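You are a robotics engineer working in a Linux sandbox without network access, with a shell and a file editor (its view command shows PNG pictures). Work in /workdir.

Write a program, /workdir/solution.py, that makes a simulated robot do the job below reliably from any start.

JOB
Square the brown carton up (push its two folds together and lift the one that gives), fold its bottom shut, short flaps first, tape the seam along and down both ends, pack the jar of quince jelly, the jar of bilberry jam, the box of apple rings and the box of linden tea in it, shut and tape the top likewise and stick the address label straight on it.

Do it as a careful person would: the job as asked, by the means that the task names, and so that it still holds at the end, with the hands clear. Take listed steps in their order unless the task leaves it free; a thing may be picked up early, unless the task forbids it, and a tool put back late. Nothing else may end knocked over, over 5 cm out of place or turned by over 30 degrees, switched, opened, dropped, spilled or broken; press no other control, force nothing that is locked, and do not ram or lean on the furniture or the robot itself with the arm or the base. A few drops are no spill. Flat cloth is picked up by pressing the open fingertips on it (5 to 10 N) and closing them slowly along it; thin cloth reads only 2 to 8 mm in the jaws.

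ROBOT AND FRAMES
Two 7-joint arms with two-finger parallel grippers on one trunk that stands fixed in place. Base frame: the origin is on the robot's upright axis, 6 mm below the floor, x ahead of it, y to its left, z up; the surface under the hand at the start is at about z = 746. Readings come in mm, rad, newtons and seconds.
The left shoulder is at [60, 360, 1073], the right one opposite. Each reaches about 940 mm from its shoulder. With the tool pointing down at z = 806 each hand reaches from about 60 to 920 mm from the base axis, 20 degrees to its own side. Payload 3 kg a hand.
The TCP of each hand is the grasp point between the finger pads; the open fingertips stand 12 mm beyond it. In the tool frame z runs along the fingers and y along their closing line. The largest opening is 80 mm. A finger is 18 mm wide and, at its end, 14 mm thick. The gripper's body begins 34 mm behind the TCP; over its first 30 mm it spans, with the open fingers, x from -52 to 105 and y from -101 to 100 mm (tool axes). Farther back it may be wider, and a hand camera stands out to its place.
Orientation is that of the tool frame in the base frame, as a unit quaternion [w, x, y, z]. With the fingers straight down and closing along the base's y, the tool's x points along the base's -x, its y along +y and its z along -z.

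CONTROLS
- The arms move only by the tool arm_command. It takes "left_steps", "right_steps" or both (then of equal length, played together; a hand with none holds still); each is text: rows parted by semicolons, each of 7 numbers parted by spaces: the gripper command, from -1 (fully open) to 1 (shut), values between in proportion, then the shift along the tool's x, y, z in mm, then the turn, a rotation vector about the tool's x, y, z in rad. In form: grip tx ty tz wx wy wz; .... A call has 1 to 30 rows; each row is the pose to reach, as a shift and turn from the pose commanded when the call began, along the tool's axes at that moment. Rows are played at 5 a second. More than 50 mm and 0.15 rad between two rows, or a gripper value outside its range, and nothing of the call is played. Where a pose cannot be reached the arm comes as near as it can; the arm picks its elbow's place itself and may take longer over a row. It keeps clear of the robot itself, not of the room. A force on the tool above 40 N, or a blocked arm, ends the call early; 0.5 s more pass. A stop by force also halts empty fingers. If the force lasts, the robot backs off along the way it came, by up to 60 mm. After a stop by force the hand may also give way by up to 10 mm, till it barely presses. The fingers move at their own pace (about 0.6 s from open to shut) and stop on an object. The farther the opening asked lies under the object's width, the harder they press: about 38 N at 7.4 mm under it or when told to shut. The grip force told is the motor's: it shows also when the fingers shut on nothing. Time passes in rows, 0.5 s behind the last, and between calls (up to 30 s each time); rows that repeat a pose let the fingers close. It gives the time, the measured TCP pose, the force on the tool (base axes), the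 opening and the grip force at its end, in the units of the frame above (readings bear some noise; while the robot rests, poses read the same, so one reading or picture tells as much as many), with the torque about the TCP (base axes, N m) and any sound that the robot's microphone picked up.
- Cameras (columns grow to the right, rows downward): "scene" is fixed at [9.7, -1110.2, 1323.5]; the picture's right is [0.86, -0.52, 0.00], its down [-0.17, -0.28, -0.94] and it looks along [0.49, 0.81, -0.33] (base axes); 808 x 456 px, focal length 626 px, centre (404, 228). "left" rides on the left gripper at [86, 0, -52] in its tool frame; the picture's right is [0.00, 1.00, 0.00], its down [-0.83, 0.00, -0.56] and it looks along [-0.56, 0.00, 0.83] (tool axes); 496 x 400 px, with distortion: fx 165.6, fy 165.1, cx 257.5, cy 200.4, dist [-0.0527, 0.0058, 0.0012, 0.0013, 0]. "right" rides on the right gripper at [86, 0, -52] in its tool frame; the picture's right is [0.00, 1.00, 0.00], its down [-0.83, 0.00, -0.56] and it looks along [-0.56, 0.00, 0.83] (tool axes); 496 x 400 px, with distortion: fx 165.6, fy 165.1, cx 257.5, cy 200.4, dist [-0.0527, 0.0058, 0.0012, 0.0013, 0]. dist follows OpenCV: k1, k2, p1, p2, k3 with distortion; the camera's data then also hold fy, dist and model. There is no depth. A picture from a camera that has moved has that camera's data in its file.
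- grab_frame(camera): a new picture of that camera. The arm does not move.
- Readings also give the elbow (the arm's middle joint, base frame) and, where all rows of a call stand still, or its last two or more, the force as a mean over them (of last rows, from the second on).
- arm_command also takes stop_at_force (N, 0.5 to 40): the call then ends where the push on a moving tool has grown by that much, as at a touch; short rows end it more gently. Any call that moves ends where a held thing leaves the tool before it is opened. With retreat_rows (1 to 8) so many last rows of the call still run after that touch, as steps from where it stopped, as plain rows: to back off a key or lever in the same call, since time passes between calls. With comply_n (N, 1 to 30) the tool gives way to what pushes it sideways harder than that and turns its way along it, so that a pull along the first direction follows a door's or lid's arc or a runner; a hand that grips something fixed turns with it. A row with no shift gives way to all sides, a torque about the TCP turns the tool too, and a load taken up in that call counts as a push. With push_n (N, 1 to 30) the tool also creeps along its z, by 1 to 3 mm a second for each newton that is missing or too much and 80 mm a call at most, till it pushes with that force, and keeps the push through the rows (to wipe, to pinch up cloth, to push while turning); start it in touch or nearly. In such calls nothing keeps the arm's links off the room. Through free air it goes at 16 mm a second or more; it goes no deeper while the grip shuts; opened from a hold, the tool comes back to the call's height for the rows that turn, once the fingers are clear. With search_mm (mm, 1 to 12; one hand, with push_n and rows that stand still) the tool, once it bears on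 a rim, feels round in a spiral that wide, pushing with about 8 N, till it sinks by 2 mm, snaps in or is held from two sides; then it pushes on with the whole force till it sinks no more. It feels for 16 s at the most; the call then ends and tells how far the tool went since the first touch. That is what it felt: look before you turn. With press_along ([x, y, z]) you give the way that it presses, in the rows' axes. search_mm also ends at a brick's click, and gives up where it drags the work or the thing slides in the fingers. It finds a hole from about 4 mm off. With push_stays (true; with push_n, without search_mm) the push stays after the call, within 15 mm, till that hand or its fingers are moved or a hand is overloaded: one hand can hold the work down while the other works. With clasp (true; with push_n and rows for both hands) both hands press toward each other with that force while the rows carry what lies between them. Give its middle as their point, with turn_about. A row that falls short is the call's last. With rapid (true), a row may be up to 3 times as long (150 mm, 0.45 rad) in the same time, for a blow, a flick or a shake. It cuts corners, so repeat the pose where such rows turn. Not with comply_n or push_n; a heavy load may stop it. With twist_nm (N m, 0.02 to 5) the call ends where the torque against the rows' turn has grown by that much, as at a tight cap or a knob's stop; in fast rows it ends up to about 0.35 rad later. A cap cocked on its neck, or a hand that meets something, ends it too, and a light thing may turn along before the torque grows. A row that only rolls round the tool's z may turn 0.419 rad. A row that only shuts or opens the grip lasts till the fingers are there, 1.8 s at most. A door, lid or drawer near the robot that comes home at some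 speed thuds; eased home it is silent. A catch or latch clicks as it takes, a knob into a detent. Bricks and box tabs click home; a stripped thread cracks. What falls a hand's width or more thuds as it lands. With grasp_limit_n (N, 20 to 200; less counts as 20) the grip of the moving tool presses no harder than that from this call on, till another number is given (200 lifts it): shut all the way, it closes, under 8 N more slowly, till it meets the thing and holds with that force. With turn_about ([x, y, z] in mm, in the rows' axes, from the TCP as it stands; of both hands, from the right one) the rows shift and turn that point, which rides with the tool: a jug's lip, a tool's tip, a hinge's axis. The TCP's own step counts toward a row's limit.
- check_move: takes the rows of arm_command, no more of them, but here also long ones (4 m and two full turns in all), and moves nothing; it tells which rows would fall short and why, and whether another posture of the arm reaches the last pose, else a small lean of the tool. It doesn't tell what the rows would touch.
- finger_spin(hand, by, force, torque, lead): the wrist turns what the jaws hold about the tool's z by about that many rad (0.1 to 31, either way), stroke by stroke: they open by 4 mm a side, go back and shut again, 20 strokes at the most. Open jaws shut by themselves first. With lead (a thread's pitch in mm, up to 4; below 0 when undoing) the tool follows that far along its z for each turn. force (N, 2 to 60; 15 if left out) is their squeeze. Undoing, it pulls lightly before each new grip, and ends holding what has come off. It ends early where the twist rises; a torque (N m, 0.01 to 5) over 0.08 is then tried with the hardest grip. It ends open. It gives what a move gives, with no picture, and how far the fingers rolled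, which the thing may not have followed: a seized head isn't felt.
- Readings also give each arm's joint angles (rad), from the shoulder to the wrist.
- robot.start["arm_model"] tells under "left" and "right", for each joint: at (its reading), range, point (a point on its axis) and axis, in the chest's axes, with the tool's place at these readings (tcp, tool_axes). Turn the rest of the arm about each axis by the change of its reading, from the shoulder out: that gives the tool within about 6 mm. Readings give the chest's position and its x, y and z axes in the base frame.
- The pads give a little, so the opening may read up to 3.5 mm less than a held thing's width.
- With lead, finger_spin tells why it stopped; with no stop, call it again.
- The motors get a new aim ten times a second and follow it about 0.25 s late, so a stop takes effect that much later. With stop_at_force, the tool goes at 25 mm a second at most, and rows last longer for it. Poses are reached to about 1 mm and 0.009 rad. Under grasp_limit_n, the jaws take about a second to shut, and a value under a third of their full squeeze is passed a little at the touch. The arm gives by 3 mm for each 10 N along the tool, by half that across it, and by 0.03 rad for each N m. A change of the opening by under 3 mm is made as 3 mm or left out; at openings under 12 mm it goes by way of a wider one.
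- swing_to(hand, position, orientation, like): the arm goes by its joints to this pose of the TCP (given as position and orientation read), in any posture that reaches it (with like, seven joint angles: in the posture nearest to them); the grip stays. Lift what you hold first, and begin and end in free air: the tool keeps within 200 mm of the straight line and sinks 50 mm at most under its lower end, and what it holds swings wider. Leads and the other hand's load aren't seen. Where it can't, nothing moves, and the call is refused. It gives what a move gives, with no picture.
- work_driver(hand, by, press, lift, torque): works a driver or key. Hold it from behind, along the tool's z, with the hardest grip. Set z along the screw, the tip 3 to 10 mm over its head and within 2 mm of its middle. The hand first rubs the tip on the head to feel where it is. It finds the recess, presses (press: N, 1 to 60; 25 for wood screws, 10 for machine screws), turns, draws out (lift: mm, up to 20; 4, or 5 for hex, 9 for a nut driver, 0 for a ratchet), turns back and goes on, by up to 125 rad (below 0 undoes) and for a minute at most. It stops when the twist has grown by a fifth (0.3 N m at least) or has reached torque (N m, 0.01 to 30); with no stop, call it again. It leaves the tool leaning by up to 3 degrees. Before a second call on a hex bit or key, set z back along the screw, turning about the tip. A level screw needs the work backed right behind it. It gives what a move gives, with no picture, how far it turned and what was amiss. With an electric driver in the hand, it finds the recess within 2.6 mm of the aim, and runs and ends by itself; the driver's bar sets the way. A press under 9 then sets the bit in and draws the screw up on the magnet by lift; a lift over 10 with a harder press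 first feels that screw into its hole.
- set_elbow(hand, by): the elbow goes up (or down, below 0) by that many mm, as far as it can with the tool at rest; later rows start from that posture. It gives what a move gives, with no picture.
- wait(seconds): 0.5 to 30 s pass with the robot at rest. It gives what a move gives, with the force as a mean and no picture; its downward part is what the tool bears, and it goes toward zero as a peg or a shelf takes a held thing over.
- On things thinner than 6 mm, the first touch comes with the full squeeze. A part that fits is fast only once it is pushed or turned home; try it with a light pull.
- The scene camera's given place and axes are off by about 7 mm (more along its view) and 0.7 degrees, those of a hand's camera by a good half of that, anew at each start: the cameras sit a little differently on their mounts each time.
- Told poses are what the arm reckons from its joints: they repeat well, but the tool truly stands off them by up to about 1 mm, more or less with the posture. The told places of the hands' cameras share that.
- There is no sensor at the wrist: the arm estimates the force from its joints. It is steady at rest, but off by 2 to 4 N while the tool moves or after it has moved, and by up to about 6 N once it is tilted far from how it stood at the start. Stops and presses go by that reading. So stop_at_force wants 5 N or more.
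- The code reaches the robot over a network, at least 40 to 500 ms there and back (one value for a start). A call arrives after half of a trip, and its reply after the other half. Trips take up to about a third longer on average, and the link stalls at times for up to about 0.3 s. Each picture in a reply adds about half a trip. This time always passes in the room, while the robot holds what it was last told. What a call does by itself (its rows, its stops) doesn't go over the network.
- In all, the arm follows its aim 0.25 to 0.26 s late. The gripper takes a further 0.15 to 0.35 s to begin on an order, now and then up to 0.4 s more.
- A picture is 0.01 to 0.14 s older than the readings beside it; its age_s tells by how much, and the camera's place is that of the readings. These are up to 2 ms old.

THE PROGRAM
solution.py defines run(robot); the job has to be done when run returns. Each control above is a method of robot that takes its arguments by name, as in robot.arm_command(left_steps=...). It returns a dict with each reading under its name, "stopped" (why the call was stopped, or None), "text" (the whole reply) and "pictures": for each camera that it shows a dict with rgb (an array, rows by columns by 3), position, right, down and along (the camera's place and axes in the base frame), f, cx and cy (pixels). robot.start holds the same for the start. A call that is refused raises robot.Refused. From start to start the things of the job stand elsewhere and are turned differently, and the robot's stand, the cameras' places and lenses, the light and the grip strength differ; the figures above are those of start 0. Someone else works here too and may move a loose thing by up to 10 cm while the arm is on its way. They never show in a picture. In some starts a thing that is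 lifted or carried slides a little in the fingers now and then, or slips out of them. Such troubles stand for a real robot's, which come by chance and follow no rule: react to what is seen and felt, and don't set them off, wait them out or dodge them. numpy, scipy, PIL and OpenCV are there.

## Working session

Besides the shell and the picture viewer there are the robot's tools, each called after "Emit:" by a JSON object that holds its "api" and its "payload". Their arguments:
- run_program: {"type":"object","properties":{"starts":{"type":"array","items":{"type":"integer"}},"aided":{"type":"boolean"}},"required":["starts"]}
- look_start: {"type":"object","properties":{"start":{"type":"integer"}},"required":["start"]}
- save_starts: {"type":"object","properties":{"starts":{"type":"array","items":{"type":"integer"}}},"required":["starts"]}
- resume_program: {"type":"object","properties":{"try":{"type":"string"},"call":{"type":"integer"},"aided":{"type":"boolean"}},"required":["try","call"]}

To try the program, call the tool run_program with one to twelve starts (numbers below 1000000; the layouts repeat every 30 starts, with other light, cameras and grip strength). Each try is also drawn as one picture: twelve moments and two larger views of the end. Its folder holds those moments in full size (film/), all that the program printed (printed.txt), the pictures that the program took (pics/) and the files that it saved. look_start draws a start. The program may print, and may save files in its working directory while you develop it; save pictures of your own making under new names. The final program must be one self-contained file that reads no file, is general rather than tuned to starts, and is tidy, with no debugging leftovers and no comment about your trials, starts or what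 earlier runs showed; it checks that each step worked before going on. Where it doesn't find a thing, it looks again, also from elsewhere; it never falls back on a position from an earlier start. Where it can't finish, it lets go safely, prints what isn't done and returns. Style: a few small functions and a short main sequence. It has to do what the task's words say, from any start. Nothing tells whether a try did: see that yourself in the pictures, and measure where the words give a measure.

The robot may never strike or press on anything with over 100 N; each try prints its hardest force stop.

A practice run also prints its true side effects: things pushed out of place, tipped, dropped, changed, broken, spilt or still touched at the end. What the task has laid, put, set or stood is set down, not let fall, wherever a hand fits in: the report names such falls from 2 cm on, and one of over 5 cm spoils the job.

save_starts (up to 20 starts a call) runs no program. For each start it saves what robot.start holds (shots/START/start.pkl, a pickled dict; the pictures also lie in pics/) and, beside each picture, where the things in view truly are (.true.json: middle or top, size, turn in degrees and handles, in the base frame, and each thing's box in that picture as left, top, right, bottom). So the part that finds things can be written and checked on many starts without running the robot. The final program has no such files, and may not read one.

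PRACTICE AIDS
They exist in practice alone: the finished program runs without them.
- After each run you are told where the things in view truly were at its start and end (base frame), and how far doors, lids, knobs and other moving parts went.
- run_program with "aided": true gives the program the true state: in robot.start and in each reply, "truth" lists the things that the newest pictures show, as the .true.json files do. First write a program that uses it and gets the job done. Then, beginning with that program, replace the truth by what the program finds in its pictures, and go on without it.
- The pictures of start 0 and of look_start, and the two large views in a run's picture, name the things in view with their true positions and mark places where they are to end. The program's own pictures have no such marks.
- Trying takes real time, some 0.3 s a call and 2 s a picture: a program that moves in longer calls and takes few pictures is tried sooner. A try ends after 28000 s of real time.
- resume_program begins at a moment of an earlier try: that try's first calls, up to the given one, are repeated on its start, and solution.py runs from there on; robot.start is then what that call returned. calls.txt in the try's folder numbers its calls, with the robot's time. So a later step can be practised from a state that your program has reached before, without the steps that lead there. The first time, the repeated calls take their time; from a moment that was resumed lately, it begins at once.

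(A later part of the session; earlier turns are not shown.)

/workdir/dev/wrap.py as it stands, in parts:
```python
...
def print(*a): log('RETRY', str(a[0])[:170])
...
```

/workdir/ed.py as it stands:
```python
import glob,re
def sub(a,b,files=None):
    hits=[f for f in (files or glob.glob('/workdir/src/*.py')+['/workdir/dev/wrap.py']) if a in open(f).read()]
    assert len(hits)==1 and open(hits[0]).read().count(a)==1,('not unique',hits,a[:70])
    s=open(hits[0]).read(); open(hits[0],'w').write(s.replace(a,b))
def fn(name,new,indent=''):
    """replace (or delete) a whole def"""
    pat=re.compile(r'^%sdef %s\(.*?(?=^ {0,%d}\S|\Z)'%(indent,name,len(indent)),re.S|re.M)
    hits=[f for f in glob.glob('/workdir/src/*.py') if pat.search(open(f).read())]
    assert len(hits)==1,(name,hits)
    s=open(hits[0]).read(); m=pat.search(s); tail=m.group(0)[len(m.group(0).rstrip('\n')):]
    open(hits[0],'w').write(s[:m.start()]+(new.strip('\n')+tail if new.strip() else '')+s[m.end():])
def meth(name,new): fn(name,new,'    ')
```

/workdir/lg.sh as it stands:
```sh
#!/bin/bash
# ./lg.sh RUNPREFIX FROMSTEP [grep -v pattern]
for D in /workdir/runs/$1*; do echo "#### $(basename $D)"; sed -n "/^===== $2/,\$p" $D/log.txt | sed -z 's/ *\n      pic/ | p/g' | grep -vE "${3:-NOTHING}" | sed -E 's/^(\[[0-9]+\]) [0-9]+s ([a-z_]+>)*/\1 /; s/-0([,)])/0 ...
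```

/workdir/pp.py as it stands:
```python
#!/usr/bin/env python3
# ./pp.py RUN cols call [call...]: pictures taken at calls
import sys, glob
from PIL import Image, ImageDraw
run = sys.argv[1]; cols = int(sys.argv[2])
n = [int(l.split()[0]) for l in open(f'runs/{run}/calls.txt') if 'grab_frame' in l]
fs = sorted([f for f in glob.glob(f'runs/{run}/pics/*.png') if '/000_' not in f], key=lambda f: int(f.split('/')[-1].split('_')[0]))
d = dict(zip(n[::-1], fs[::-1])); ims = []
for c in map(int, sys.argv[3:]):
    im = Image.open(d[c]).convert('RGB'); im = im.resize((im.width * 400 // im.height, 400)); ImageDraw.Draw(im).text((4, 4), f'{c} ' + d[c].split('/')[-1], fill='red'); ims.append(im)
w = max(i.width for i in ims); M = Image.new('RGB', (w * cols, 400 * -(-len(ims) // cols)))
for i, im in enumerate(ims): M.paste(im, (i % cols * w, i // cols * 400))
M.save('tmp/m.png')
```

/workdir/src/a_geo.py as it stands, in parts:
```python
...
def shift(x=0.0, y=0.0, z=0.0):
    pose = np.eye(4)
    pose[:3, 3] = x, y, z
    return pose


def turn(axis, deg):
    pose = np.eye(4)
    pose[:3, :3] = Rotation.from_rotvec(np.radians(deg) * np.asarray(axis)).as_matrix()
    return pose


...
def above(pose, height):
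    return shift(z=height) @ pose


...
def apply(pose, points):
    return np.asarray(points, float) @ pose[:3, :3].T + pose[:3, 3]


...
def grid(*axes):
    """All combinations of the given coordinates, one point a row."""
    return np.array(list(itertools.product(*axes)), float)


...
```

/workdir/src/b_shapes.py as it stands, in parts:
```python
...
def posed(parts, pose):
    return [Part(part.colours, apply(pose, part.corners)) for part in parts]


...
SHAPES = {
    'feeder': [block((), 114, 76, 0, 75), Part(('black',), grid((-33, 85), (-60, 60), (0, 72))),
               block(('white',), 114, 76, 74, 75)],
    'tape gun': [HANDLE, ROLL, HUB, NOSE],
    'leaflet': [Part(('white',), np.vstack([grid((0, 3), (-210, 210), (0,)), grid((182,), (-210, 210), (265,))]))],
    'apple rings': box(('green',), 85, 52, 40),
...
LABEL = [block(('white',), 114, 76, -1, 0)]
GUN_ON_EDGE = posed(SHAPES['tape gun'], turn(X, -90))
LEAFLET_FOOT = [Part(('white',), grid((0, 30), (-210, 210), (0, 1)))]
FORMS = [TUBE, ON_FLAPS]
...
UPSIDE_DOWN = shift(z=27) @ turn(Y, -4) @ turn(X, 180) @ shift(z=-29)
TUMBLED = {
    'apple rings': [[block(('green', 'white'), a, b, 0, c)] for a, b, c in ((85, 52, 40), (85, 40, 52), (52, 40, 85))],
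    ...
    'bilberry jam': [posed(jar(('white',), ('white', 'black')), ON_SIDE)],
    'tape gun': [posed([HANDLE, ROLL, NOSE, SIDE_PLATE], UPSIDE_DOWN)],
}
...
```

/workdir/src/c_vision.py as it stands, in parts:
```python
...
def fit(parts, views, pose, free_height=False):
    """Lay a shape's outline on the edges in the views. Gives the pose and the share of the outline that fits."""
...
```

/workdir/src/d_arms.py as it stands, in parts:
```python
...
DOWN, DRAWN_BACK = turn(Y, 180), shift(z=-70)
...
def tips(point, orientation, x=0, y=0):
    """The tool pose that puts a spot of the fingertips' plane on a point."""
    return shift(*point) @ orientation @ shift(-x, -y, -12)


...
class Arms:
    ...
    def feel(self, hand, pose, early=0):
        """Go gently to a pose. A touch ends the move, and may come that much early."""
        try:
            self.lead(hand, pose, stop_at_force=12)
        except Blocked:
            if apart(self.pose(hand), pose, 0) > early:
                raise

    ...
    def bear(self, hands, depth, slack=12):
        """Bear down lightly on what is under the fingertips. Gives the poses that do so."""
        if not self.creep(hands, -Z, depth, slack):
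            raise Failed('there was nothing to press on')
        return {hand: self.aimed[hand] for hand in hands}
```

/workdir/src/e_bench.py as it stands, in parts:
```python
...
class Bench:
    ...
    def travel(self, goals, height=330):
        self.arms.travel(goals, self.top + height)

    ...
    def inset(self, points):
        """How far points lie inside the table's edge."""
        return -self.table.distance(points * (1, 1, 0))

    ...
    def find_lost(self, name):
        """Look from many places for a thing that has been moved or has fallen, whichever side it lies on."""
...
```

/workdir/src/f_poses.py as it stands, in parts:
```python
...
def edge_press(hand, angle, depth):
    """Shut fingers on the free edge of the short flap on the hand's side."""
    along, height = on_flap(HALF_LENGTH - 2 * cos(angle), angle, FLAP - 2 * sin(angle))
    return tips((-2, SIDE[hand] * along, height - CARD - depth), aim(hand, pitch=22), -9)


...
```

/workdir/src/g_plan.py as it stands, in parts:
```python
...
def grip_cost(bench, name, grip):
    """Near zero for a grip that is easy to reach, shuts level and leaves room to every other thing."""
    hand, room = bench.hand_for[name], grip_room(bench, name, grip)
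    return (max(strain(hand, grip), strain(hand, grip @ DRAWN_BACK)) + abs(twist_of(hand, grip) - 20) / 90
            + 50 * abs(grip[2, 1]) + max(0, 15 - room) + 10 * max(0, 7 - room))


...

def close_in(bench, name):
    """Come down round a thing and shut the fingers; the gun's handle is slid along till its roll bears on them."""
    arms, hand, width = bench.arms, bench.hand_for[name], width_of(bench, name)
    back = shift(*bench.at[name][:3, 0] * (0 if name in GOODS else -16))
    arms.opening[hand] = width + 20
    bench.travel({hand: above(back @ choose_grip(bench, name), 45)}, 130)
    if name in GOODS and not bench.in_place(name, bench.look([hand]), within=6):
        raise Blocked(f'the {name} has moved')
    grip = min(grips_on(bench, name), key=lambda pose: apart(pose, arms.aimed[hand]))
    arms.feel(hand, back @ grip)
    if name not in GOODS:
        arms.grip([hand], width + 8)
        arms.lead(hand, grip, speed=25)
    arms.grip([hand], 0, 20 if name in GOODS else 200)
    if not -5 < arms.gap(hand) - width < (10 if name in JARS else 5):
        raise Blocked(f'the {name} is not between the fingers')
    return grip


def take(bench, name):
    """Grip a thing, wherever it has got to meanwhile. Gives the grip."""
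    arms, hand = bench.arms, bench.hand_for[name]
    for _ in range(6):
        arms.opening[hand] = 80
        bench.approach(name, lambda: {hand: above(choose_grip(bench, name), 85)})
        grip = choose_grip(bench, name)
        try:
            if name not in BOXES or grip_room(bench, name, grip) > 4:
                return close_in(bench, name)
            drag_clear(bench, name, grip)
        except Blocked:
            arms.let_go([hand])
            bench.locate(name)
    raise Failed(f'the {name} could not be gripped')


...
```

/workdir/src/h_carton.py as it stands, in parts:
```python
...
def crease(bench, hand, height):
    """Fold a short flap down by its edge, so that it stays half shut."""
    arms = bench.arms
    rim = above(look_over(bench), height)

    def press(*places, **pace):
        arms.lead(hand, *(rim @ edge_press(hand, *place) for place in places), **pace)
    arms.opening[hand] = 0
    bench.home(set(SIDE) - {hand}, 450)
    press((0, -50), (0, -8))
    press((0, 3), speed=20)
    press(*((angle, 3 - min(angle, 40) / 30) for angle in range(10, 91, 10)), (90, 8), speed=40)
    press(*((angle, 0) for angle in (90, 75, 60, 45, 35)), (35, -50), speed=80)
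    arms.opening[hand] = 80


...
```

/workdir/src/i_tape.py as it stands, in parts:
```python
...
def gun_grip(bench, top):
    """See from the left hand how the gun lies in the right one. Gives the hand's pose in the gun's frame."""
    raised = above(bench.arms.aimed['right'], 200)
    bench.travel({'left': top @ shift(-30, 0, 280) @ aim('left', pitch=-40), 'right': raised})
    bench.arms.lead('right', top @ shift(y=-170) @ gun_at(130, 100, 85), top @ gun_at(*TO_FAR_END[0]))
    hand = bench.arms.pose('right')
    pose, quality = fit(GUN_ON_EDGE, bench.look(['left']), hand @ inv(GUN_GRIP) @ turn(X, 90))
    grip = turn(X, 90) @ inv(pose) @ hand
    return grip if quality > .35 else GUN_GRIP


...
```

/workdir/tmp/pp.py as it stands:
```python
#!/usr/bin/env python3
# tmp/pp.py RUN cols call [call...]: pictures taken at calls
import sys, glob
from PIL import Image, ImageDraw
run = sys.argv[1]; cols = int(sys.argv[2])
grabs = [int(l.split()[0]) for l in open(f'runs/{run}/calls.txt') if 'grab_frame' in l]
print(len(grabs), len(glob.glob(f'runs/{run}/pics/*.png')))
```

View /workdir/tmp/m.png

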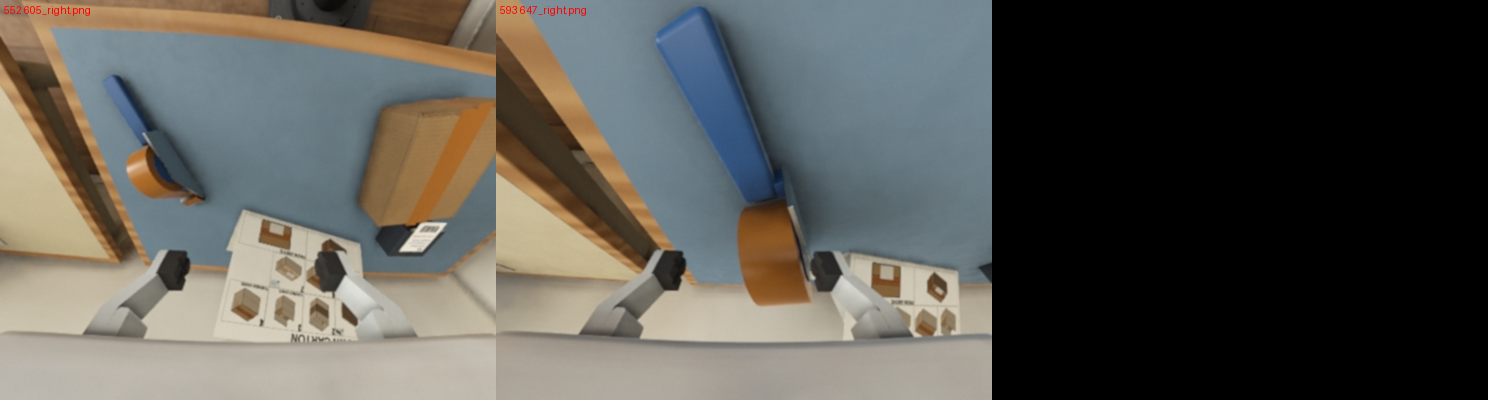

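View /workdir/runs/094_start99/film.png

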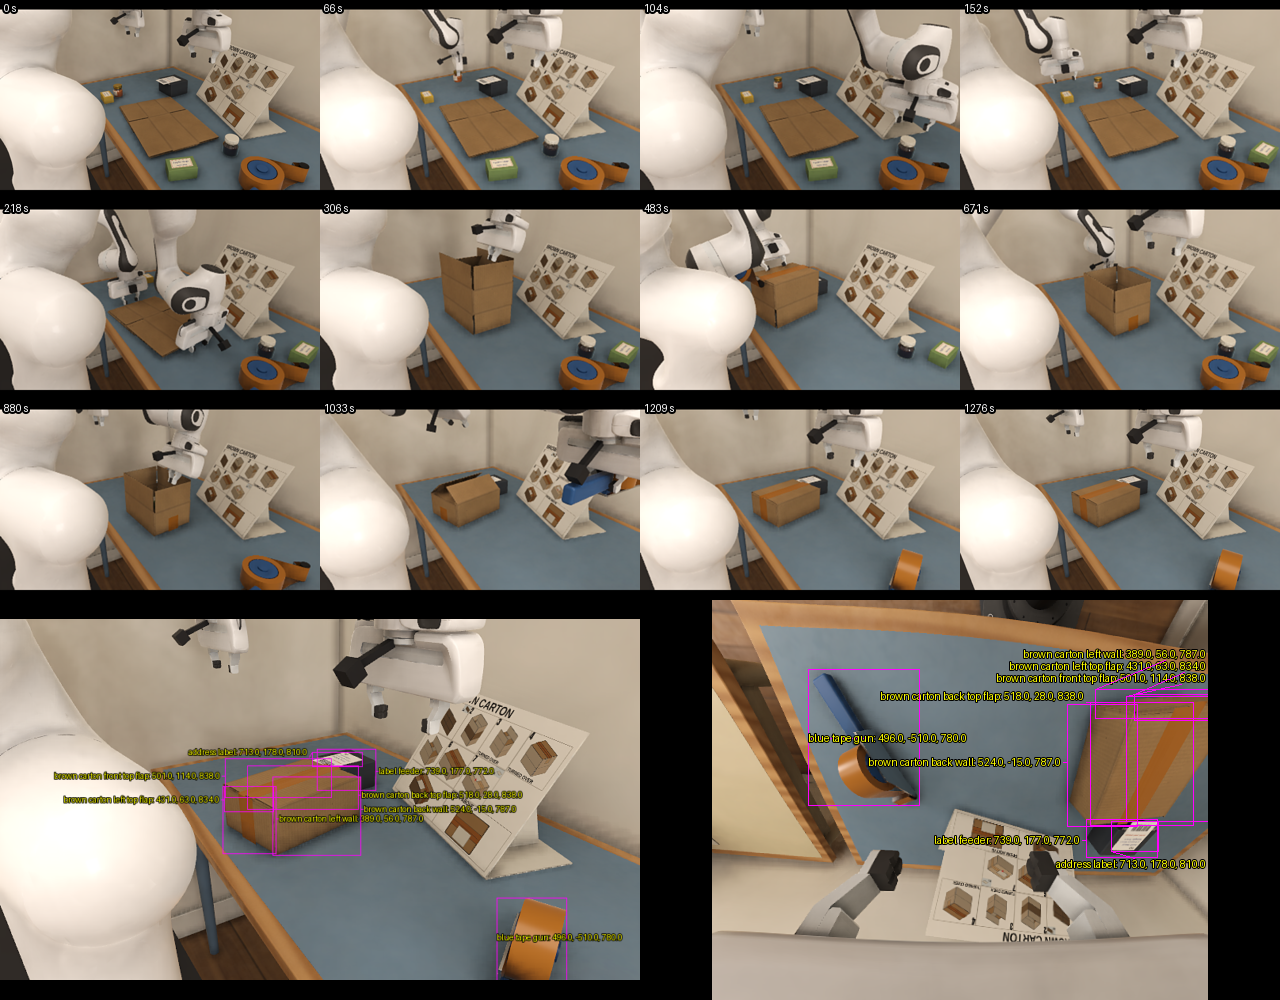

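```bash
cd /workdir && ./lg.sh 094_start74 fold_top 'look|travel|home|swing' | sed -n 40,62p; ./lg.sh 091_start74 fold_top 'look|travel|home|swing' | grep -B3 -A1 stopped | head -14; ./lg.sh 091_start88 fold_top 'look|travel|home|swing' | grep -B3 -A1 stopped | head -7; for r in 94 95 96 97 98; do ./lg.sh 094_start$r fold_top | grep 'press:1182' | sed -n '3p;7p'; done; grep -n -A3 '^389\b' runs/094_start74/calls.txt | cut -c1-600; ./pp.py 094_start74 2 380 381 383 384 | tail -1; cat dev/x26.py
```

```text
[442] press:1182 R(507,-124,930) g0 
[443] press:1182 R(508,-38,844) g0 
[444] press:1182 R(507,-75,969) g0 
 [449] see carton True (.73,.73) (512.5,-3.1,-0.5) true rt=52 w=88 c(511.5,0.0,784.0) yaw-1
 [452] see carton True (.67,.66) (513.4,-3.1,-0.6) true rt=52 w=88 c(512.0,0.0,784.0) yaw-1
[455] press:1182 L(509,119,941) g0 
[456] press:1182 L(509,119,931) g0 
[457] press:1182 L(509,30,845) e(1,-3,2) F(3,-1,6) g0 
[458] press:1182 L(509,70,969) g0 
 [463] see carton True (.70,.70) (512.2,11.8,-0.6) true lt=46 rt=52 w=88 c(511.5,8.0,784.0) yaw-1
[465] fold_shut:1207 R(424,-98,895) g80 
[466] fold_shut:1208 L(511,12,849) g80 R(424,-83,848) g80 
[467] fold_shut:1209 R(436,-98,908) g80 
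[468] grip:1193 R(436,-98,908) g3 
[469] fold_shut:1211 R(475,-98,889) g4 
[470] fold_shut:1212 L(529,12,971) g80 
[471] fold_shut:1213 R(494,-98,861) g4 
[472] fold_shut:1214 L(590,121,908) g80 
[473] grip:1193 L(590,121,908) g3 
[474] fold_shut:1217 L(532,122,865) g4 
[475] fold_shut:1218 L(557,121,896) g3 R(467,-97,895) g3 
[476] grip:1219 L(557,121,896) g30 R(467,-97,895) g30 
[477] fold_shut:1220 L(558,181,896) g30 R(466,-158,896) g30 
 [387] see carton True (.60,.63) (514.1,-4.2,-0.1) true rt=47 w=88 c(512.0,-0.5,784.0) yaw0
[390] press:1182 L(515,118,942) g0 
[391] press:1182 L(516,118,931) g0 
[392] press:1182 L(519,31,879) g0 ## stopped in row 18 (left hand): the force on the tool passed its limit at 46 N (the readings are from after the stop); the commanded pose is now the measured one
 q [[0.469, 0.478, 0.131, 1.885, 0.063, 1.107, 0.583], [-0.161, -0.407, -0.051, 2.442, -0.023, 1.105, -0.199]]
RETRY fold_top: stopped in row 18 (left hand): the force on the tool passed its limit at 46 N (the readings are from after the stop); the commanded pose is now the measured one
[393] grip:512 L(519,30,880) e(0,0,2) F(4,1,0) g22 
 [398] see carton True (.68,.67) (444.5,-0.5,-0.6) true w=88 c(442.0,-1.0,789.0) yaw-1
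[401] press:1182 R(444,-122,947) g0 
[402] press:1182 R(444,-122,936) g0 
[403] press:1182 R(448,-35,885) g0 ## stopped in row 18 (right hand): the force on the tool passed its limit at 51 N (the readings are from after the stop); the commanded pose is now the measured one
 q [[-0.271, -0.41, 0.049, 2.431, 0.023, 1.117, -0.234], [0.49, 0.314, 0.171, 2.133, 0.101, 1.012, 0.635]]
RETRY fold_top: stopped in row 18 (right hand): the force on the tool passed its limit at 51 N (the readings are from after the stop); the commanded pose is now the measured on
[404] grip:512 L(470,450,1095) g80 
[389] press:1182 R(447,-44,857) e(0,1,2) F(0,1,3) g0 
[403] press:1182 L(451,23,857) e(1,-1,2) F(1,-1,3) g0 
[363] press:1182 R(514,-34,844) g0 
[377] press:1182 L(519,38,848) e(2,1,4) F(-1,4,9) g0 
[452] press:1182 R(507,-36,849) g0 
[466] press:1182 L(509,29,850) e(0,-1,2) F(2,-2,6) g0 
[424] press:1182 R(507,-36,854) g0 
[438] press:1182 L(507,30,856) e(0,-1,2) F(2,1,5) g0 
[408] press:1182 R(498,-36,849) g0 
[422] press:1182 L(501,30,850) e(1,-1,2) F(-1,-3,5) g0 
389:389 834.5 s arm_command
390-390 836.5 s arm_command
391-391 838.2 s arm_command
392-392 839.8 s arm_command
def trial(bench):
    arms = bench.arms
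    bench.locate('carton')
    rim = above(look_over(bench), BOTTOM_RIM)
    arms.opening['right'] = 0
    bench.home(['left'], 450)
    def show(cams=('scene',)):
        arms.robot.fresh = {}
        for c in cams: arms.robot.grab_frame(camera=c)
        t = arms.robot.fresh
        log('      pic', arms.robot.n, [t[n]['now'] for n in ('brown carton front bottom flap', 'brown carton back bottom flap') if n in t], carton_truth(t))
    arms.lead('right', *(rim @ edge_press('right', *p) for p in ((0, -50), (0, -8))))
    arms.lead('right', rim @ edge_press('right', 0, 3), speed=20)
    arms.lead('right', *(rim @ edge_press('right', a, 3 - min(a, 40) / 30) for a in range(10, 91, 10)), speed=40)
    arms.lead('left', rim @ shift(0, 190, 130) @ aim('left', 56, 90) @ shift(*-CAMERA[:3, 3]) @ shift(z=-60))
    show(('scene', 'left'))
    for dx in (-6, 4, 8):
        arms.lead('right', above(arms.aimed['right'], 35), rim @ shift(dx, -3, 35) @ edge_press('right', 90, 0), speed=60)
        for z in (12, 0):
            with suppress(Failed): arms.lead('right', rim @ shift(dx, -3, z) @ edge_press('right', 90, 0), speed=10)
        show(('scene', 'left'))
```

View /workdir/tmp/m.png

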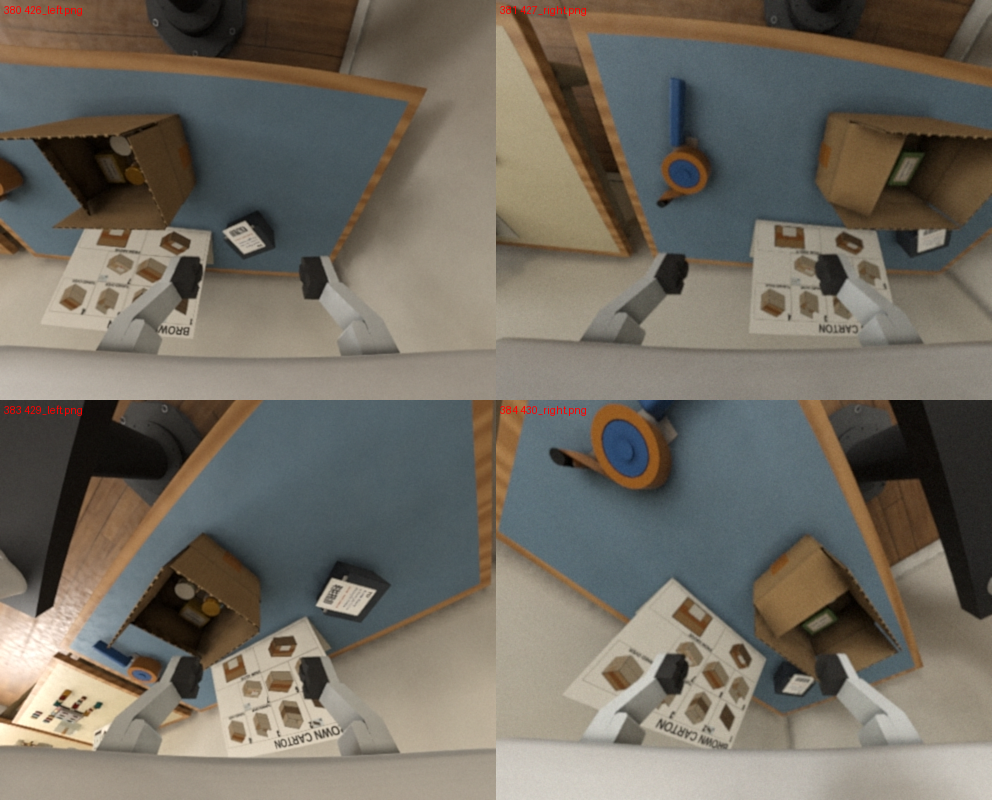

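```bash
cd /workdir && for D in runs/094* runs/091_start88; do echo -n "$(basename $D) "; grep 'press:1182' $D/log.txt | awk '{print}' | grep -oE '[LR]\([-0-9,]+\) e\([-0-9.,]+\) F\([-0-9,]+\)' | python3 -c "
import sys,re
L=[l.strip() for l in sys.stdin]
out=[]
for a,b in zip(L,L[1:]):
    za=int(re.findall(r'-?\d+',a)[2]); zb=int(re.findall(r'-?\d+',b)[2])
    if 6<za-zb<14: out.append(b[0]+' e'+b.split()[1].split(',')[2][:-1]+' F'+b.split()[2].split(',')[2][:-1]+'/'+a.split()[2].split(',')[2][:-1])
print(' | '.join(out))"; grep -m1 -i 'top' $D/log.txt | cut -c1-100; done; ./lg.sh 091_start88 fold_top | grep 'see carton' | head -4; sed -n 1,200p dev/wrap.py | head -120
```

```text
094_start100 R e4 F9/1 | R e2 F6/-0 | L e1 F2/-1
top 734.5 [736.0] feeder(739.2,176.2,-26.5) tape gun(553.0,-585.5,-10.8) leaflet(757.7,-163.7,-0.4) 
094_start101 R e3 F10/1 | R e1 F4/1 | L e1 F1/-2
top 745.9 [746.0] feeder(726.6,256.3,-21.6) tape gun(521.4,-403.5,-3.6) leaflet(645.7,-94.2,-2.7) ap
094_start57 R e3 F6/1 | R e1 F3/-1 | L e1 F3/-1
top 744.5 [745.0] feeder(770.2,269.3,-42.7) tape gun(645.1,-513.8,11.0) leaflet(860.4,-110.8,-7.5) a
094_start74 R e2 F5/1 | R e1 F5/1 | L e0 F3/1 | R e0 F1/2 | L e0 F2/1 | R e-0 F2/1 | L e0 F3/2
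top 731.5 [731.0] feeder(746.4,255.4,29.8) tape gun(507.2,-454.8,-13.7) leaflet(762.9,-74.4,-7.1) ap
094_start88 R e2 F7/2 | R e0 F3/1 | L e1 F4/1
top 736.5 [736.0] feeder(580.2,324.5,-10.7) tape gun(480.0,-461.5,-21.7) leaflet(693.5,-38.0,-15.5) 
094_start89 R e2 F7/-1 | R e1 F4/1 | L e1 F3/0
top 736.7 [737.0] feeder(806.4,324.5,-21.8) tape gun(674.5,-396.7,4.2) leaflet(855.5,-28.1,-7.2) app
094_start94 R e3 F7/1 | R e1 F3/-0 | L e1 F1/-2
top 743.9 [744.0] feeder(673.2,248.8,31.2) tape gun(503.2,-506.7,18.0) leaflet(673.2,-135.7,16.8) ap
094_start95 R e3 F7/-0 | R e2 F4/1 | L e1 F3/-0
top 732.3 [733.0] feeder(750.1,376.7,31.2) tape gun(661.9,-371.8,12.3) leaflet(844.8,-30.0,5.8) appl
094_start96 R e2 F6/-1 | R e1 F3/-1 | L e0 F2/0
top 736.4 [736.0] feeder(731.4,309.1,4.8) tape gun(612.6,-446.8,16.4) leaflet(794.8,-9.7,-5.0) apple
094_start97 R e2 F5/-1 | R e1 F2/-1 | L e1 F2/-1
top 742.0 [742.0] feeder(686.4,354.7,7.3) tape gun(555.2,-382.7,-16.1) leaflet(717.0,-59.3,5.8) appl
094_start98 R e2 F4/-1 | R e0 F4/2 | L e1 F4/1
top 736.1 [736.0] feeder(703.8,246.8,-25.3) tape gun(526.1,-505.1,1.0) leaflet(791.4,-115.0,-1.7) ap
094_start99 R e3 F7/0 | R e2 F6/-1 | L e2 F6/-1
top 733.1 [735.0] feeder(713.3,178.0,-1.6) tape gun(493.7,-492.8,1.3) leaflet(744.5,-131.6,-20.2) ap
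091_start88 R e2 F8/2 | R e0 F3/2 | R e1 F4/3 | R e1 F3/2 | L e1 F3/-0
top 736.4 [736.0] feeder(580.1,324.4,-10.7) tape gun(480.2,-461.3,-22.0) leaflet(693.4,-37.8,-15.5) 
 [395] see carton True (.58,.57) (443.7,-4.6,-0.4) true lb=90 w=88 c(442.0,-1.0,789.0) yaw-1
 [398] see carton True (.68,.67) (444.5,-0.5,-0.6) true w=88 c(442.0,-1.0,789.0) yaw-1
 [415] see carton True (.61,.62) (443.8,-3.5,-0.3) true lb=90 w=88 c(442.0,-1.0,789.0) yaw-1
 [418] see carton True (.71,.71) (444.4,-0.0,-0.7) true w=88 c(442.0,-1.0,789.0) yaw-1

# ---- development wrapper
import base64, builtins, json, pickle, sys, time, traceback, zlib
np.set_printoptions(precision=1, suppress=True, linewidth=250)
_L = open('log.txt', 'w')
def print(*a): log('RETRY', str(a[0])[:170])
def log(*a): builtins.print(*a, file=_L, flush=True)
NAMES = {'apple rings': ('box of apple rings', 90), 'linden tea': ('box of linden tea', 90), 'quince jelly': ('jar of quince jelly', 0), 'bilberry jam': ('jar of bilberry jam', 0), 'feeder': ('address label', 90), 'tape gun': ('blue tape gun', 0), 'leaflet': ('leaflet', 90)}
PIV = {'left bottom': (0, 120, 46.5), 'right bottom': (0, -120, 46.5), 'left top': (0, 120, -46.5), 'right top': (0, -120, -46.5),
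       'front bottom': (85, 0, 50.5), 'back bottom': (-85, 0, 50.5), 'front top': (85, 0, -50.5), 'back top': (-85, 0, -50.5)}
def f1(v, n=0): return '(' + ','.join('%.*f' % (n, x) for x in v) + ')'
def fp(T): return f1([*T[:2, 3], yaw_of(T)], 1)
def carton_truth(t):
    got = {n: t['brown carton ' + n + ' flap'] for n in PIV if 'brown carton ' + n + ' flap' in t}
    s = ' '.join('%s%s=%.0f' % (n[0], n.split()[1][0], g['now']) for n, g in got.items() if abs(g['now']) > 2)
    w = [t[n]['now'] if 'back' not in n else 180 - t[n]['now'] for n in t if n.endswith(' wall') and 'now' in t[n]]
    if w: s += ' w=%.0f' % w[0]
    if w and w[0] < 70:
        c = t.get('brown carton inside')
        if c and 'top' in c: s += ' flat' + fp(level(*c['top'], c['yaw'] + 90) @ shift(44.5, -85))
    else:
        for p, q in (('', ' back wall'), (' left wall', ' right wall')):
            p, q = t.get('brown carton' + p), t.get('brown carton' + q)
            if p and q: s += ' c' + f1(np.add(p['centre'], q['centre']) / 2, 1); break
        c = t.get('brown carton') or t.get('brown carton inside')
        if c and 'yaw' in c: s += ' yaw%.0f' % wrap(c['yaw'] + 90, 180)
    return s
def where():
    fs = [f for f in traceback.extract_stack()[:-2] if f.name not in ('call', 'move', 'lead', 'run', '<module>', '<listcomp>', 'spy', 'look') and f.filename == where.__code__.co_filename]
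    return '>'.join(dict.fromkeys(f.name for f in fs[-3:])) + ':%d' % ([f.lineno for f in fs if f.name not in ('travel', 'home', 'bear', 'grip', 'swing', 'approach', 'locate')] or [0])[-1]
class Spy:
    def __init__(s, robot, n):
        s.r, s.n, s.start, s.Refused, s.truth, s.fresh = robot, n, robot.start, robot.Refused, {}, {}
    def __getattr__(s, name):
        def spy(**k):
            s.n += 1
            r = getattr(s.r, name)(**k)
            if name == 'grab_frame':
                t = {t['name']: t for t in r.get('truth') or []}; s.truth.update(t); s.fresh.update(t)
                return r
            if 'left_position' not in r: return r
            s.fresh = {}; s.pending = (s.n, where(), [h for h in SIDE if h + '_steps' in k], r)
            return r
        return spy
def report(arms):
    n, w, hands, r = arms.robot.pending
    extra = [l for l in r['text'].split('\n') if l and not l.startswith(('left_', 'right_', 'chest', 'time_s', 'truth', 'stops so far', 'left joints allow', 'right joints allow', 'hardest press'))]
    if 'home' in w and not extra or 'look_around' in w and not extra: return
    log('[%d] %.0fs %s' % (n, r['time_s'], w), *('%s%s e%s F%s g%.0f' % (h[0].upper(), f1(r[h + '_position']), f1((arms.pose(h) - arms.aimed[h])[:3, 3], int('lay_tape>creep' in w)), f1(r[h + '_force']), r[h + '_finger_gap']) for h in hands), *('E%s' % f1(r[h + '_elbow']) for h in ['left'] if abs(r[h + '_elbow'][1]) > 470), ('## ' + ' | '.join(extra)[:330]) if extra else '')
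def patch():
    move, call, in_place, locate = Arms.move, Arms.call, Bench.in_place, Bench.locate
    def spy(self, *a, **k):
        move(self, *a, **k); report(self)
        if any(w in self.robot.pending[1] for w in WATCH) and 'home' not in self.robot.pending[1]:
            inside = any(w in self.robot.pending[1] for w in ('pack_', 'deliver'))
            self.robot.grab_frame(camera=self.robot.pending[2][0] if inside else 'scene'); log('      pic', self.robot.n, carton_truth(self.robot.fresh), *(['label' + f1([*t['centre'], t['yaw'], t['tilt'], *t['foot_top_z']]) for t in [self.robot.fresh.get('address label')] if t and 'label' in self.robot.pending[1]]), *(['gun' + f1([*t['centre'], t['yaw'], t['tilt']]) for t in [self.robot.fresh.get('blue tape gun')] if t and 'over' in self.robot.pending[1]]), *(n[:3] + f1([*t['centre'], t['yaw'], t['tilt']]) for n in GOODS for t in [self.robot.fresh.get(NAMES[n][0])] if inside and t and abs(t['centre'][1]) < 150))
    Arms.move = spy
    def spy(self, *a, **k):
        try: call(self, *a, **k)
        except Failed: report(self); log('   q', [self.reply[h + '_joint angles'] for h in SIDE]); raise
        if 'leant' in self.reply['text']: report(self)
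    Arms.call = spy
    def seen(b, name):
        t = b.arms.robot.fresh
        if name == 'carton': return carton_truth(t)
        t = t.get(NAMES[name][0]) if name in NAMES else None
        return t and f1([*t['centre'], t['yaw'] + NAMES[name][1], t['tilt']])
    global fit
    fit0 = fit; Q = []; P = []
    def fit(*a, **k):
        r = fit0(*a, **k); Q.append(r[1]); P[:] = [r[0]]; return r
    def spy(self, name, *a, **k):
        Q.clear(); r = in_place(self, name, *a, **k); log('   [%d] in_place' % self.arms.robot.n, name, r, f1([max(Q[:len(self.forms(name))]), max(Q[-len(self.forms(name)):])], 2).replace('0.', '.'), fp(self.at[name]), 'true', seen(self, name)); return r
    Bench.in_place = spy
    fallen = Bench.find_lost
    def spy(self, name, *a):
        Q.clear()
        try: fallen(self, name, *a)
        finally: log('CHECK fallen', name, f1(np.reshape(Q[:len(Q) // 5 * 5], (-1, 5)).max(1), 2), f1(size_of(self, name)), fp(self.at[name]), 'true', [f1([*t['centre'], t['yaw'], t['tilt']]) for t in [self.arms.robot.truth.get(NAMES.get(name, 'x')[0])] if t])
    Bench.find_lost = spy
    global gun_grip, find_label, is_taped, check_label_held
    gg, fl, it, ch = gun_grip, find_label, is_taped, check_label_held
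    def gun_grip(bench, top):
        grip = gg(bench, top); log('CHECK gun', Q[-1], apply(GUN_GRIP @ inv(grip), [(0, 0, 29), ROLLER]).ravel(), bench.arms.reply['right_finger_force']); return grip
    def true_label(bench):
        t = bench.arms.robot.truth; l = t.get('address label'); c = [t[n]['yaw'] for n in ('brown carton', 'brown carton back wall') if n in t and 'yaw' in t[n]]
        return l and [f1([wrap(l['yaw'] - y, 90) for y in c], 1), l['tilt']]
    def find_label(bench):
        try: label = fl(bench)
        except Failed: log('CHECK label failed', Q[-1], true_label(bench)); raise
        log('CHECK label %.2f' % Q[-1], fp(inv(bench.at['carton'] @ LABEL_PLACE) @ label), 'true', true_label(bench)); return label
    def check_label_held(*a):
        try: ch(*a)
        finally: log('CHECK held', Q[-1], fp(inv(a[1]) @ P[-1]))
    def is_taped(*a):
        global all
        def all(g): v = [np.mean(p > .07).round(2) for p in g.gi_frame.f_locals['.0'].__reduce__()[1][0]]; log('CHECK tape', *v); return builtins.all(g)
        try: return it(*a)
        finally: del all
def freeze(v):
    if isinstance(v, Part): return ('PART', v.colours, v.corners.tolist())
    if isinstance(v, np.ndarray): return ('ARR', (v.round().astype(int) if v.size > 3000 else v).tolist())
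    if isinstance(v, dict): return {k: freeze(x) for k, x in v.items()}
    if isinstance(v, list):
        for n, g in [*globals().items(), *(('SHAPES[%r]' % k, x) for k, x in SHAPES.items()), *(('FORMS[%d][%d]' % (i, j), x) for i, f in enumerate(FORMS) for j, x in enumerate(f))]:
            if g is v: return ('NAME', n)
        return [freeze(x) for x in v]
    return v.item() if isinstance(v, np.generic) else v
def thaw(v):
    if isinstance(v, dict): return {k: thaw(x) for k, x in v.items()}
    if isinstance(v, list) and v:
        if v[0] == 'PART': return Part(tuple(v[1]), np.array(v[2]))
        if v[0] == 'ARR': return np.array(v[1])
        if v[0] == 'NAME': return eval(v[1])
        return [thaw(x) for x in v]
    return v
def run(robot):
    STATE = min(STATES, key=lambda s: abs(s.get('t', 0) - robot.start['time_s']) + norm(np.array(s.get('p', (0, 0, 0))) - robot.start['left_position'])) if STATES and robot.start['time_s'] > 0 else None
    patch(); spy = Spy(robot, STATE['calls'] if STATE else 0); bench = Bench(spy)
    steps = [s if callable(s) else s[0] for s in STEPS]; names = [s.__name__ for s in steps]
```

```bash
cd /workdir && python3 - <<'E'
from ed import *
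sub("""    press((0, 3), speed=20)
""", """    press((0, 3), speed=20)
    rim = above(rim, (arms.bear([hand], 2.5, slack=6)[hand] - rim @ edge_press(hand, 0, 3))[2, 3])
""")
sub("GUN_ON_EDGE = posed(SHAPES['tape gun'], turn(X, -90))\n", "GUN_IN_HAND = posed(SHAPES['tape gun'], turn(X, -90))\n")
sub("fit(GUN_ON_EDGE,", "fit(GUN_IN_HAND,")
sub("""TUMBLED = {""", """GUN_ON_EDGE = [posed(SHAPES['tape gun'], shift(z=height) @ turn(Y, pitch) @ turn(X, 90) @ shift(-38, -9.5, -29))
               for height, pitch in ((59, -7), (53, -160))]
TUMBLED = {""")
sub("UPSIDE_DOWN)],", "UPSIDE_DOWN), *GUN_ON_EDGE],")
sub('''def close_in(bench, name):''', '''def tip_gun(bench):
    """Push the gun over where it stands on edge: onto its side plate, unless there is more room the other way."""
    arms, gun = bench.arms, bench.at['tape gun']

    def room(side):
        points = apply(gun, grid(range(-150, 151, 50), (side * 80, side * 140), (20,)))
        return min(*bench.room(points, set(bench.at) - {'tape gun'}), *bench.inset(points), 10 + side)
    side = max((1, -1), key=room)
    beside = min((gun @ tips((0, -side * 55, 85), turn(Z, yaw) @ DOWN) for yaw in (0, 180)),
                 key=lambda pose: grip_cost(bench, 'tape gun', pose))
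    arms.opening['right'] = 0
    bench.travel({'right': above(beside, 60)})
    arms.feel('right', beside)
    arms.feel('right', shift(*gun[:3, 1] * side * 75) @ beside)
    arms.opening['right'] = 80
    bench.find_lost('tape gun')


def close_in(bench, name):''')
sub("""    for _ in range(6):
        arms.opening[hand] = 80
""", """    for _ in range(6):
        if bench.shapes[name] in GUN_ON_EDGE:
            tip_gun(bench)
        arms.opening[hand] = 80
""")
E
cat tmp/t5.py | head -50; cat x.sh; cat src/c_vision.py
```

```text
from env import *
import json,re
class Fake:
    start={h+k:v for h in SIDE for k,v in(('_position',[0,0,0]),('_orientation',[1,0,0,0]))}
exec(re.search(r'def thaw.*?(?=^def run)',open('/workdir/dev/wrap.py').read(),re.S|re.M).group(0))
def bench_of(run,step):
    b=Bench(Fake()); vars(b).update(thaw(json.load(open(sorted(glob.glob('/workdir/runs/%s*/state_%s.json'%(run,step)))[0]))['bench'])); return b
def views_of(b,fs,gap=80): return [View(hand_of(f),load(f),gap,b.mounts[hand_of(f)]) for f in fs]
def S(P,q): return '%s %.1f q%.2f |'%(P[:2,3],yaw_of(P),q)
if __name__=='__main__':
  b=bench_of('047','tape_bottom')
  fs=handpics('/workdir/runs/047_start1'); print([f.split('/')[-1] for f in fs[-22:]][:8])
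  b.shapes['carton']=BOTTOM_UP[0]; vs=views_of(b,fs[-18:-16]); print(S(*b.search('carton',vs,level(510,70,740,92))))
  fs=handpics('/workdir/runs/046_start1'); print([f.split('/')[-1] for f in fs[-12:]])
  for pair in (fs[-10:-8],fs[-8:-6],fs[-10:-6],fs[-3:-2]):
    vs=views_of(b,pair); print(*[S(*fit(f,vs,level(510,70,b.top,92))) for f in BOTTOM_UP])
def pics_at(run,lo,hi,hand=''):
    """pictures of calls lo..hi"""
    D='/workdir/runs/'+run; n=[int(l.split()[0]) for l in open(D+'/calls.txt') if 'grab_frame' in l]
    fs=sorted([f for f in glob.glob(D+'/pics/*.png') if '/000_' not in f],key=lambda f:int(f.split('/')[-1].split('_')[0]))
    return [f for c,f in zip(n[::-1],fs[::-1]) if lo<=c<=hi and hand in f and 'scene' not in f][::-1]
#!/bin/bash
# ./x.sh dev/xN.py RUNPREFIX STEP [CALL]: run function trial(bench) from a saved state (CALL: resume elsewhere, arms as measured)
cd /workdir; ./b.sh - $2 $3 trial; { cat $1; echo "STEPS = [trial]"; [ -n "$4" ] && echo "STATES[0]['arms'] = {}; STATES[0]['calls'] = $4"; } >> solution.py; python3 -m py_compile solution.py
# ------------------------------------------------------------------ pictures

CAMERA = shift(86, 0, -52) @ turn(Y, -34.17) @ turn(Z, 90)


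class View:
    """A picture from a hand, with the true place of its camera."""

    def __init__(self, hand, picture, gap, mount):
        self.hand, self.rgb = hand, np.ascontiguousarray(picture['rgb'], np.uint8)
        self.pose = shift(*picture['position'])
        axes = np.column_stack([picture[axis] for axis in ('right', 'down', 'along')])
        self.pose[:3, :3] = Rotation.from_matrix(axes).as_matrix()
        self.pose = self.pose @ mount
        self.lens = np.array([[picture['f'], 0, picture['cx']], [0, picture.get('fy', picture['f']), picture['cy']],
                              [0, 0, 1]])
        self.dist = np.array(picture.get('dist', np.zeros(5)), float)
        own = np.zeros(self.rgb.shape[:2], np.uint8)
        shell = int(self.pixels(apply(inv(CAMERA), (26, 0, -34)))[1])
        own[shell:] = 1
        for finger in hand_parts(gap)[:2]:
            cv2.fillConvexPoly(own, cv2.convexHull(self.pixels(apply(inv(CAMERA), finger)).astype(np.int32)), 1)
        self.free = 1 - cv2.dilate(own, np.ones((17, 17))).astype(np.float32)
        self.smooth = cv2.GaussianBlur(self.rgb.astype(np.float32), (0, 0), .6) + 2
        red, green, blue = np.log(self.smooth / np.median(self.smooth[-40:, 100:-100], (0, 1))).transpose(2, 0, 1)
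        tint = np.dstack([red - green, green - blue, (red + green + blue) / 3])
        self.kind = np.argmin([norm((tint - c) * (1, .7, .15), axis=2) for c in COLOURS.values()], 0)

    def mask(self, colours):
        return np.isin(self.kind, [list(COLOURS).index(c) for c in colours]) * self.free

    def pixels(self, local):
        """Where points given in the camera's frame show; far outside the picture if they don't."""
        k1, k2, p1, p2, k3 = self.dist
        x, y = (local[..., i] / np.maximum(local[..., 2], 1e-3) for i in (0, 1))
        r2 = x * x + y * y
        gain = 1 + r2 * (k1 + r2 * (k2 + r2 * k3))
        bent = np.stack([x * gain + 2 * p1 * x * y + p2 * (r2 + 2 * x * x),
                         y * gain + 2 * p2 * x * y + p1 * (r2 + 2 * y * y)], -1)
        return np.where(r2[..., None] < 6, bent * self.lens.diagonal()[:2] + self.lens[:2, 2], -99)

    def project(self, points):
        return self.pixels(apply(inv(self.pose), points))

    def features(self):
        """Unit rays to the picture's key points, and their descriptors."""
        grey = cv2.resize(cv2.cvtColor(self.rgb, cv2.COLOR_RGB2GRAY), None, fx=2, fy=2, interpolation=cv2.INTER_CUBIC)
        free = cv2.resize(self.free.astype(np.uint8), grey.shape[::-1])
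        keys, words = cv2.SIFT_create(1500, 3, .012, 10, 1.6, True).detectAndCompute(grey, free)
        spots = (np.array([[key.pt] for key in keys]) - .5) / 2
        rays = cv2.undistortPointsIter(spots, self.lens, self.dist, None, None, (3, 50, 1e-9))[:, 0]
        rays = np.column_stack([rays, np.ones(len(rays))])
        return rays / norm(rays, axis=1)[:, None], np.sqrt(words / words.sum(1)[:, None])


def sample(image, pixels):
    return cv2.remap(image, pixels.astype(np.float32), None, cv2.INTER_LINEAR)


def share(views, colours, points):
    """For a 2-D array of points, the share of the views in which each has one of the colours."""
    hits, seen = 0, 1e-6
    for view in views:
        pixels = view.project(points)
        sight = view.pose[:3, 3] - points
        weight = (300 / norm(sight, axis=-1)) ** 4
        hits = hits + weight * sample(view.mask(colours), pixels)
        seen = seen + weight * sample(view.free, pixels)
    return hits / seen


def matched_rays(views):
    """Pairs of rays to the same spot: both views' numbers and both rays."""
    features = [view.features() for view in views]
    for i, j in itertools.combinations(range(len(views)), 2):
        (rays_i, words_i), (rays_j, words_j) = features[i], features[j]
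        other = inv(views[i].pose) @ views[j].pose
        if norm(other[:3, 3]) > 40:
            planes = np.cross(other[:3, 3], rays_i)
            planes /= norm(planes, axis=1)[:, None]
            alike = words_i @ words_j.T * (abs(planes @ other[:3, :3] @ rays_j.T) < .05)
            second, best = np.partition(alike, -2)[:, -2:].T
            mate = alike.argmax(1)
            sure = (alike.argmax(0)[mate] == np.arange(len(mate))) & (best > .92) & (1 - best < .6 * (1 - second))
            yield from ((i, j, rays_i[k], rays_j[mate[k]]) for k in np.flatnonzero(sure))


def calibrate(views):
    """How each camera sits off its told place: the offsets that make matched rays meet."""
    first, second, rays_a, rays_b = map(np.array, zip(*matched_rays(views)))

    def mounts(offsets):
        return {hand: shift(*o[:3]) @ turn(o[3:], .1) for hand, o in zip(SIDE, offsets.reshape(2, 6))}

    def misses(offsets):
        mount = mounts(offsets)
        poses = np.array([view.pose @ mount[view.hand] for view in views])
        a = np.einsum('nij,nj->ni', poses[first, :3, :3], rays_a)
        b = np.einsum('nij,nj->ni', poses[second, :3, :3], rays_b)
        base = poses[second, :3, 3] - poses[first, :3, 3]
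        scale = np.hypot(norm(np.cross(base, a), axis=1), norm(np.cross(base, b), axis=1))
        return np.append(600 * (np.cross(a, b) * base).sum(1) / scale, offsets / 4)

    found = np.zeros(12)
    for scale in (5, 1.5):
        found = least_squares(misses, found, loss='cauchy', f_scale=scale).x
    return mounts(found)


def stencil(parts, index, yaw, cell):
    """A kernel that answers to a part seen from above: its colour inside, other colours around it."""
    size = int(max(norm(part.corners[:, :2], axis=1).max() for part in parts) / cell) + 6
    inside = np.zeros((2 * size + 1,) * 2, np.uint8)
    for k, part in enumerate(parts[index:]):
        corners = apply(turn(Z, yaw), part.corners)[:, 1::-1] / cell + size
        cv2.fillConvexPoly(inside, cv2.convexHull(corners.round().astype(np.int32)), int(k == 0))
    around = cv2.dilate(inside, np.ones((9, 9))) - cv2.dilate(inside, np.ones((3, 3)))
    return inside / inside.sum() - around / around.sum()


def scan(parts, views, centre, reach, allowed, cell=4):
    """The likeliest rough poses of a shape within reach of a point, each with its score (0 to 1)."""
    axes = [np.arange(c - r, c + r, cell) for c, r in zip(centre, reach)]
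    floor = np.dstack([*np.meshgrid(*axes, indexing='ij'), np.full([len(axis) for axis in axes], centre[2])])

    def layer(part):
        _, across, up = part.corners.T
        heights = (up[across > across.max() - .1].max(),) if len(parts) > 1 else (0, min(up.max(), WALL))
        return np.float32(np.min([share(views, part.colours, floor + Z * height) for height in heights], 0))
    layers = {k: layer(part) for k, part in enumerate(parts) if part.colours}
    yaws = range(-180, 180, 4)
    scores = np.dstack([np.mean([cv2.filter2D(layer, -1, stencil(parts, k, yaw, cell), borderType=cv2.BORDER_CONSTANT)
                                 for k, layer in layers.items()], 0) for yaw in yaws])
    best = np.where(allowed(floor), scores.max(2), -1)
    for _ in range(5):
        peak = np.unravel_index(best.argmax(), best.shape)
        yield level(*floor[peak], yaws[scores[peak].argmax()]), best[peak]
        best[norm(floor - floor[peak], axis=2) < 50] = -1


def outline(view, part, pose):
    """Points along a part's outline as the view sees it, their pixels and the outward normals there."""
    local = apply(inv(view.pose) @ pose, part.corners)
    hull = cv2.convexHull((local[:, :2] / np.maximum(local[:, 2:], 1)).astype(np.float32), returnPoints=False)
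    ring = part.corners[hull[:, 0]]
    sides = np.roll(ring, -1, 0) - ring
    ends = np.cumsum(norm(sides, axis=1))
    way = np.arange(.5, 80) / 80 * ends[-1]
    side = np.searchsorted(ends, way)
    ahead = sides[side] / norm(sides[side], axis=1)[:, None]
    points = ring[side] + sides[side] - ahead * (ends[side] - way)[:, None]
    pixels = view.project(apply(pose, points))
    normals = (view.project(apply(pose, points + ahead)) - pixels)[:, ::-1] * (1, -1)
    shown = (sample(view.free, pixels[None])[0] > .99) & (local[:, 2].min() > 1)
    return points[shown], pixels[shown], normals[shown] / norm(normals[shown], axis=1)[:, None]


def edges(view, part, pose, reach):
    """For each outline point: its pixels per unit of x, y, z and yaw, and how far out the part's edge really lies."""
    points, pixels, normals = outline(view, part, pose)
    if not len(points):
        return np.zeros((0, 5))
    offsets = np.arange(-reach - 2.5, reach + 2.6, .25)
    line = pixels[:, None] + offsets[:, None] * normals[:, None]
    rgb, within, free = (sample(image, line) for image in (view.smooth, view.mask(part.colours), view.free))
    strength = norm(rgb[:, 13:-7] - rgb[:, 7:-13], axis=2) * within[:, :-20] * (free - within)[:, 20:]
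    strength *= 1 - .4 * (offsets[10:-10] / reach) ** 2
    miss = np.where(strength.max(1) > 5, offsets[10:-10][strength.argmax(1)], np.nan)
    rates = [((view.project(apply(pose @ level(*unit), points)) - pixels) * normals).sum(1) for unit in np.eye(4)]
    return np.column_stack([*rates, miss])


def fit(parts, views, pose, free_height=False):
    """Lay a shape's outline on the edges in the views. Gives the pose and the share of the outline that fits."""
    held = np.diag([.02, .02, .02 if free_height else 1e6, .02])
    for reach in (12, 8, 5, 5):
        found = np.vstack([edges(view, part, pose, reach) for view in views for part in parts if part.colours])
        rates, miss = np.hsplit(found[np.isfinite(found[:, 4])], [4])
        change = np.zeros((4, 1))
        for slack in np.geomspace(reach / 2, .7, 12):
            weights = 1 / (1 + ((miss - rates @ change) / slack) ** 2) ** 2
            change = np.linalg.solve(rates.T @ (weights * rates) + held, rates.T @ (weights * miss))
        pose = pose @ level(*change[:, 0])
    return pose, np.sum(abs(miss - rates @ change) < 1.5) / max(len(found), 30)


def best_fit(parts, views, candidates, free_height=False):
    """Of the rough poses from a scan, the one that fits best, and how well."""
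    fits = [(*fit(parts, views, pose, free_height), score) for pose, score in candidates]
    return max(fits, key=lambda found: found[1] + found[2] / 2)[:2]
```

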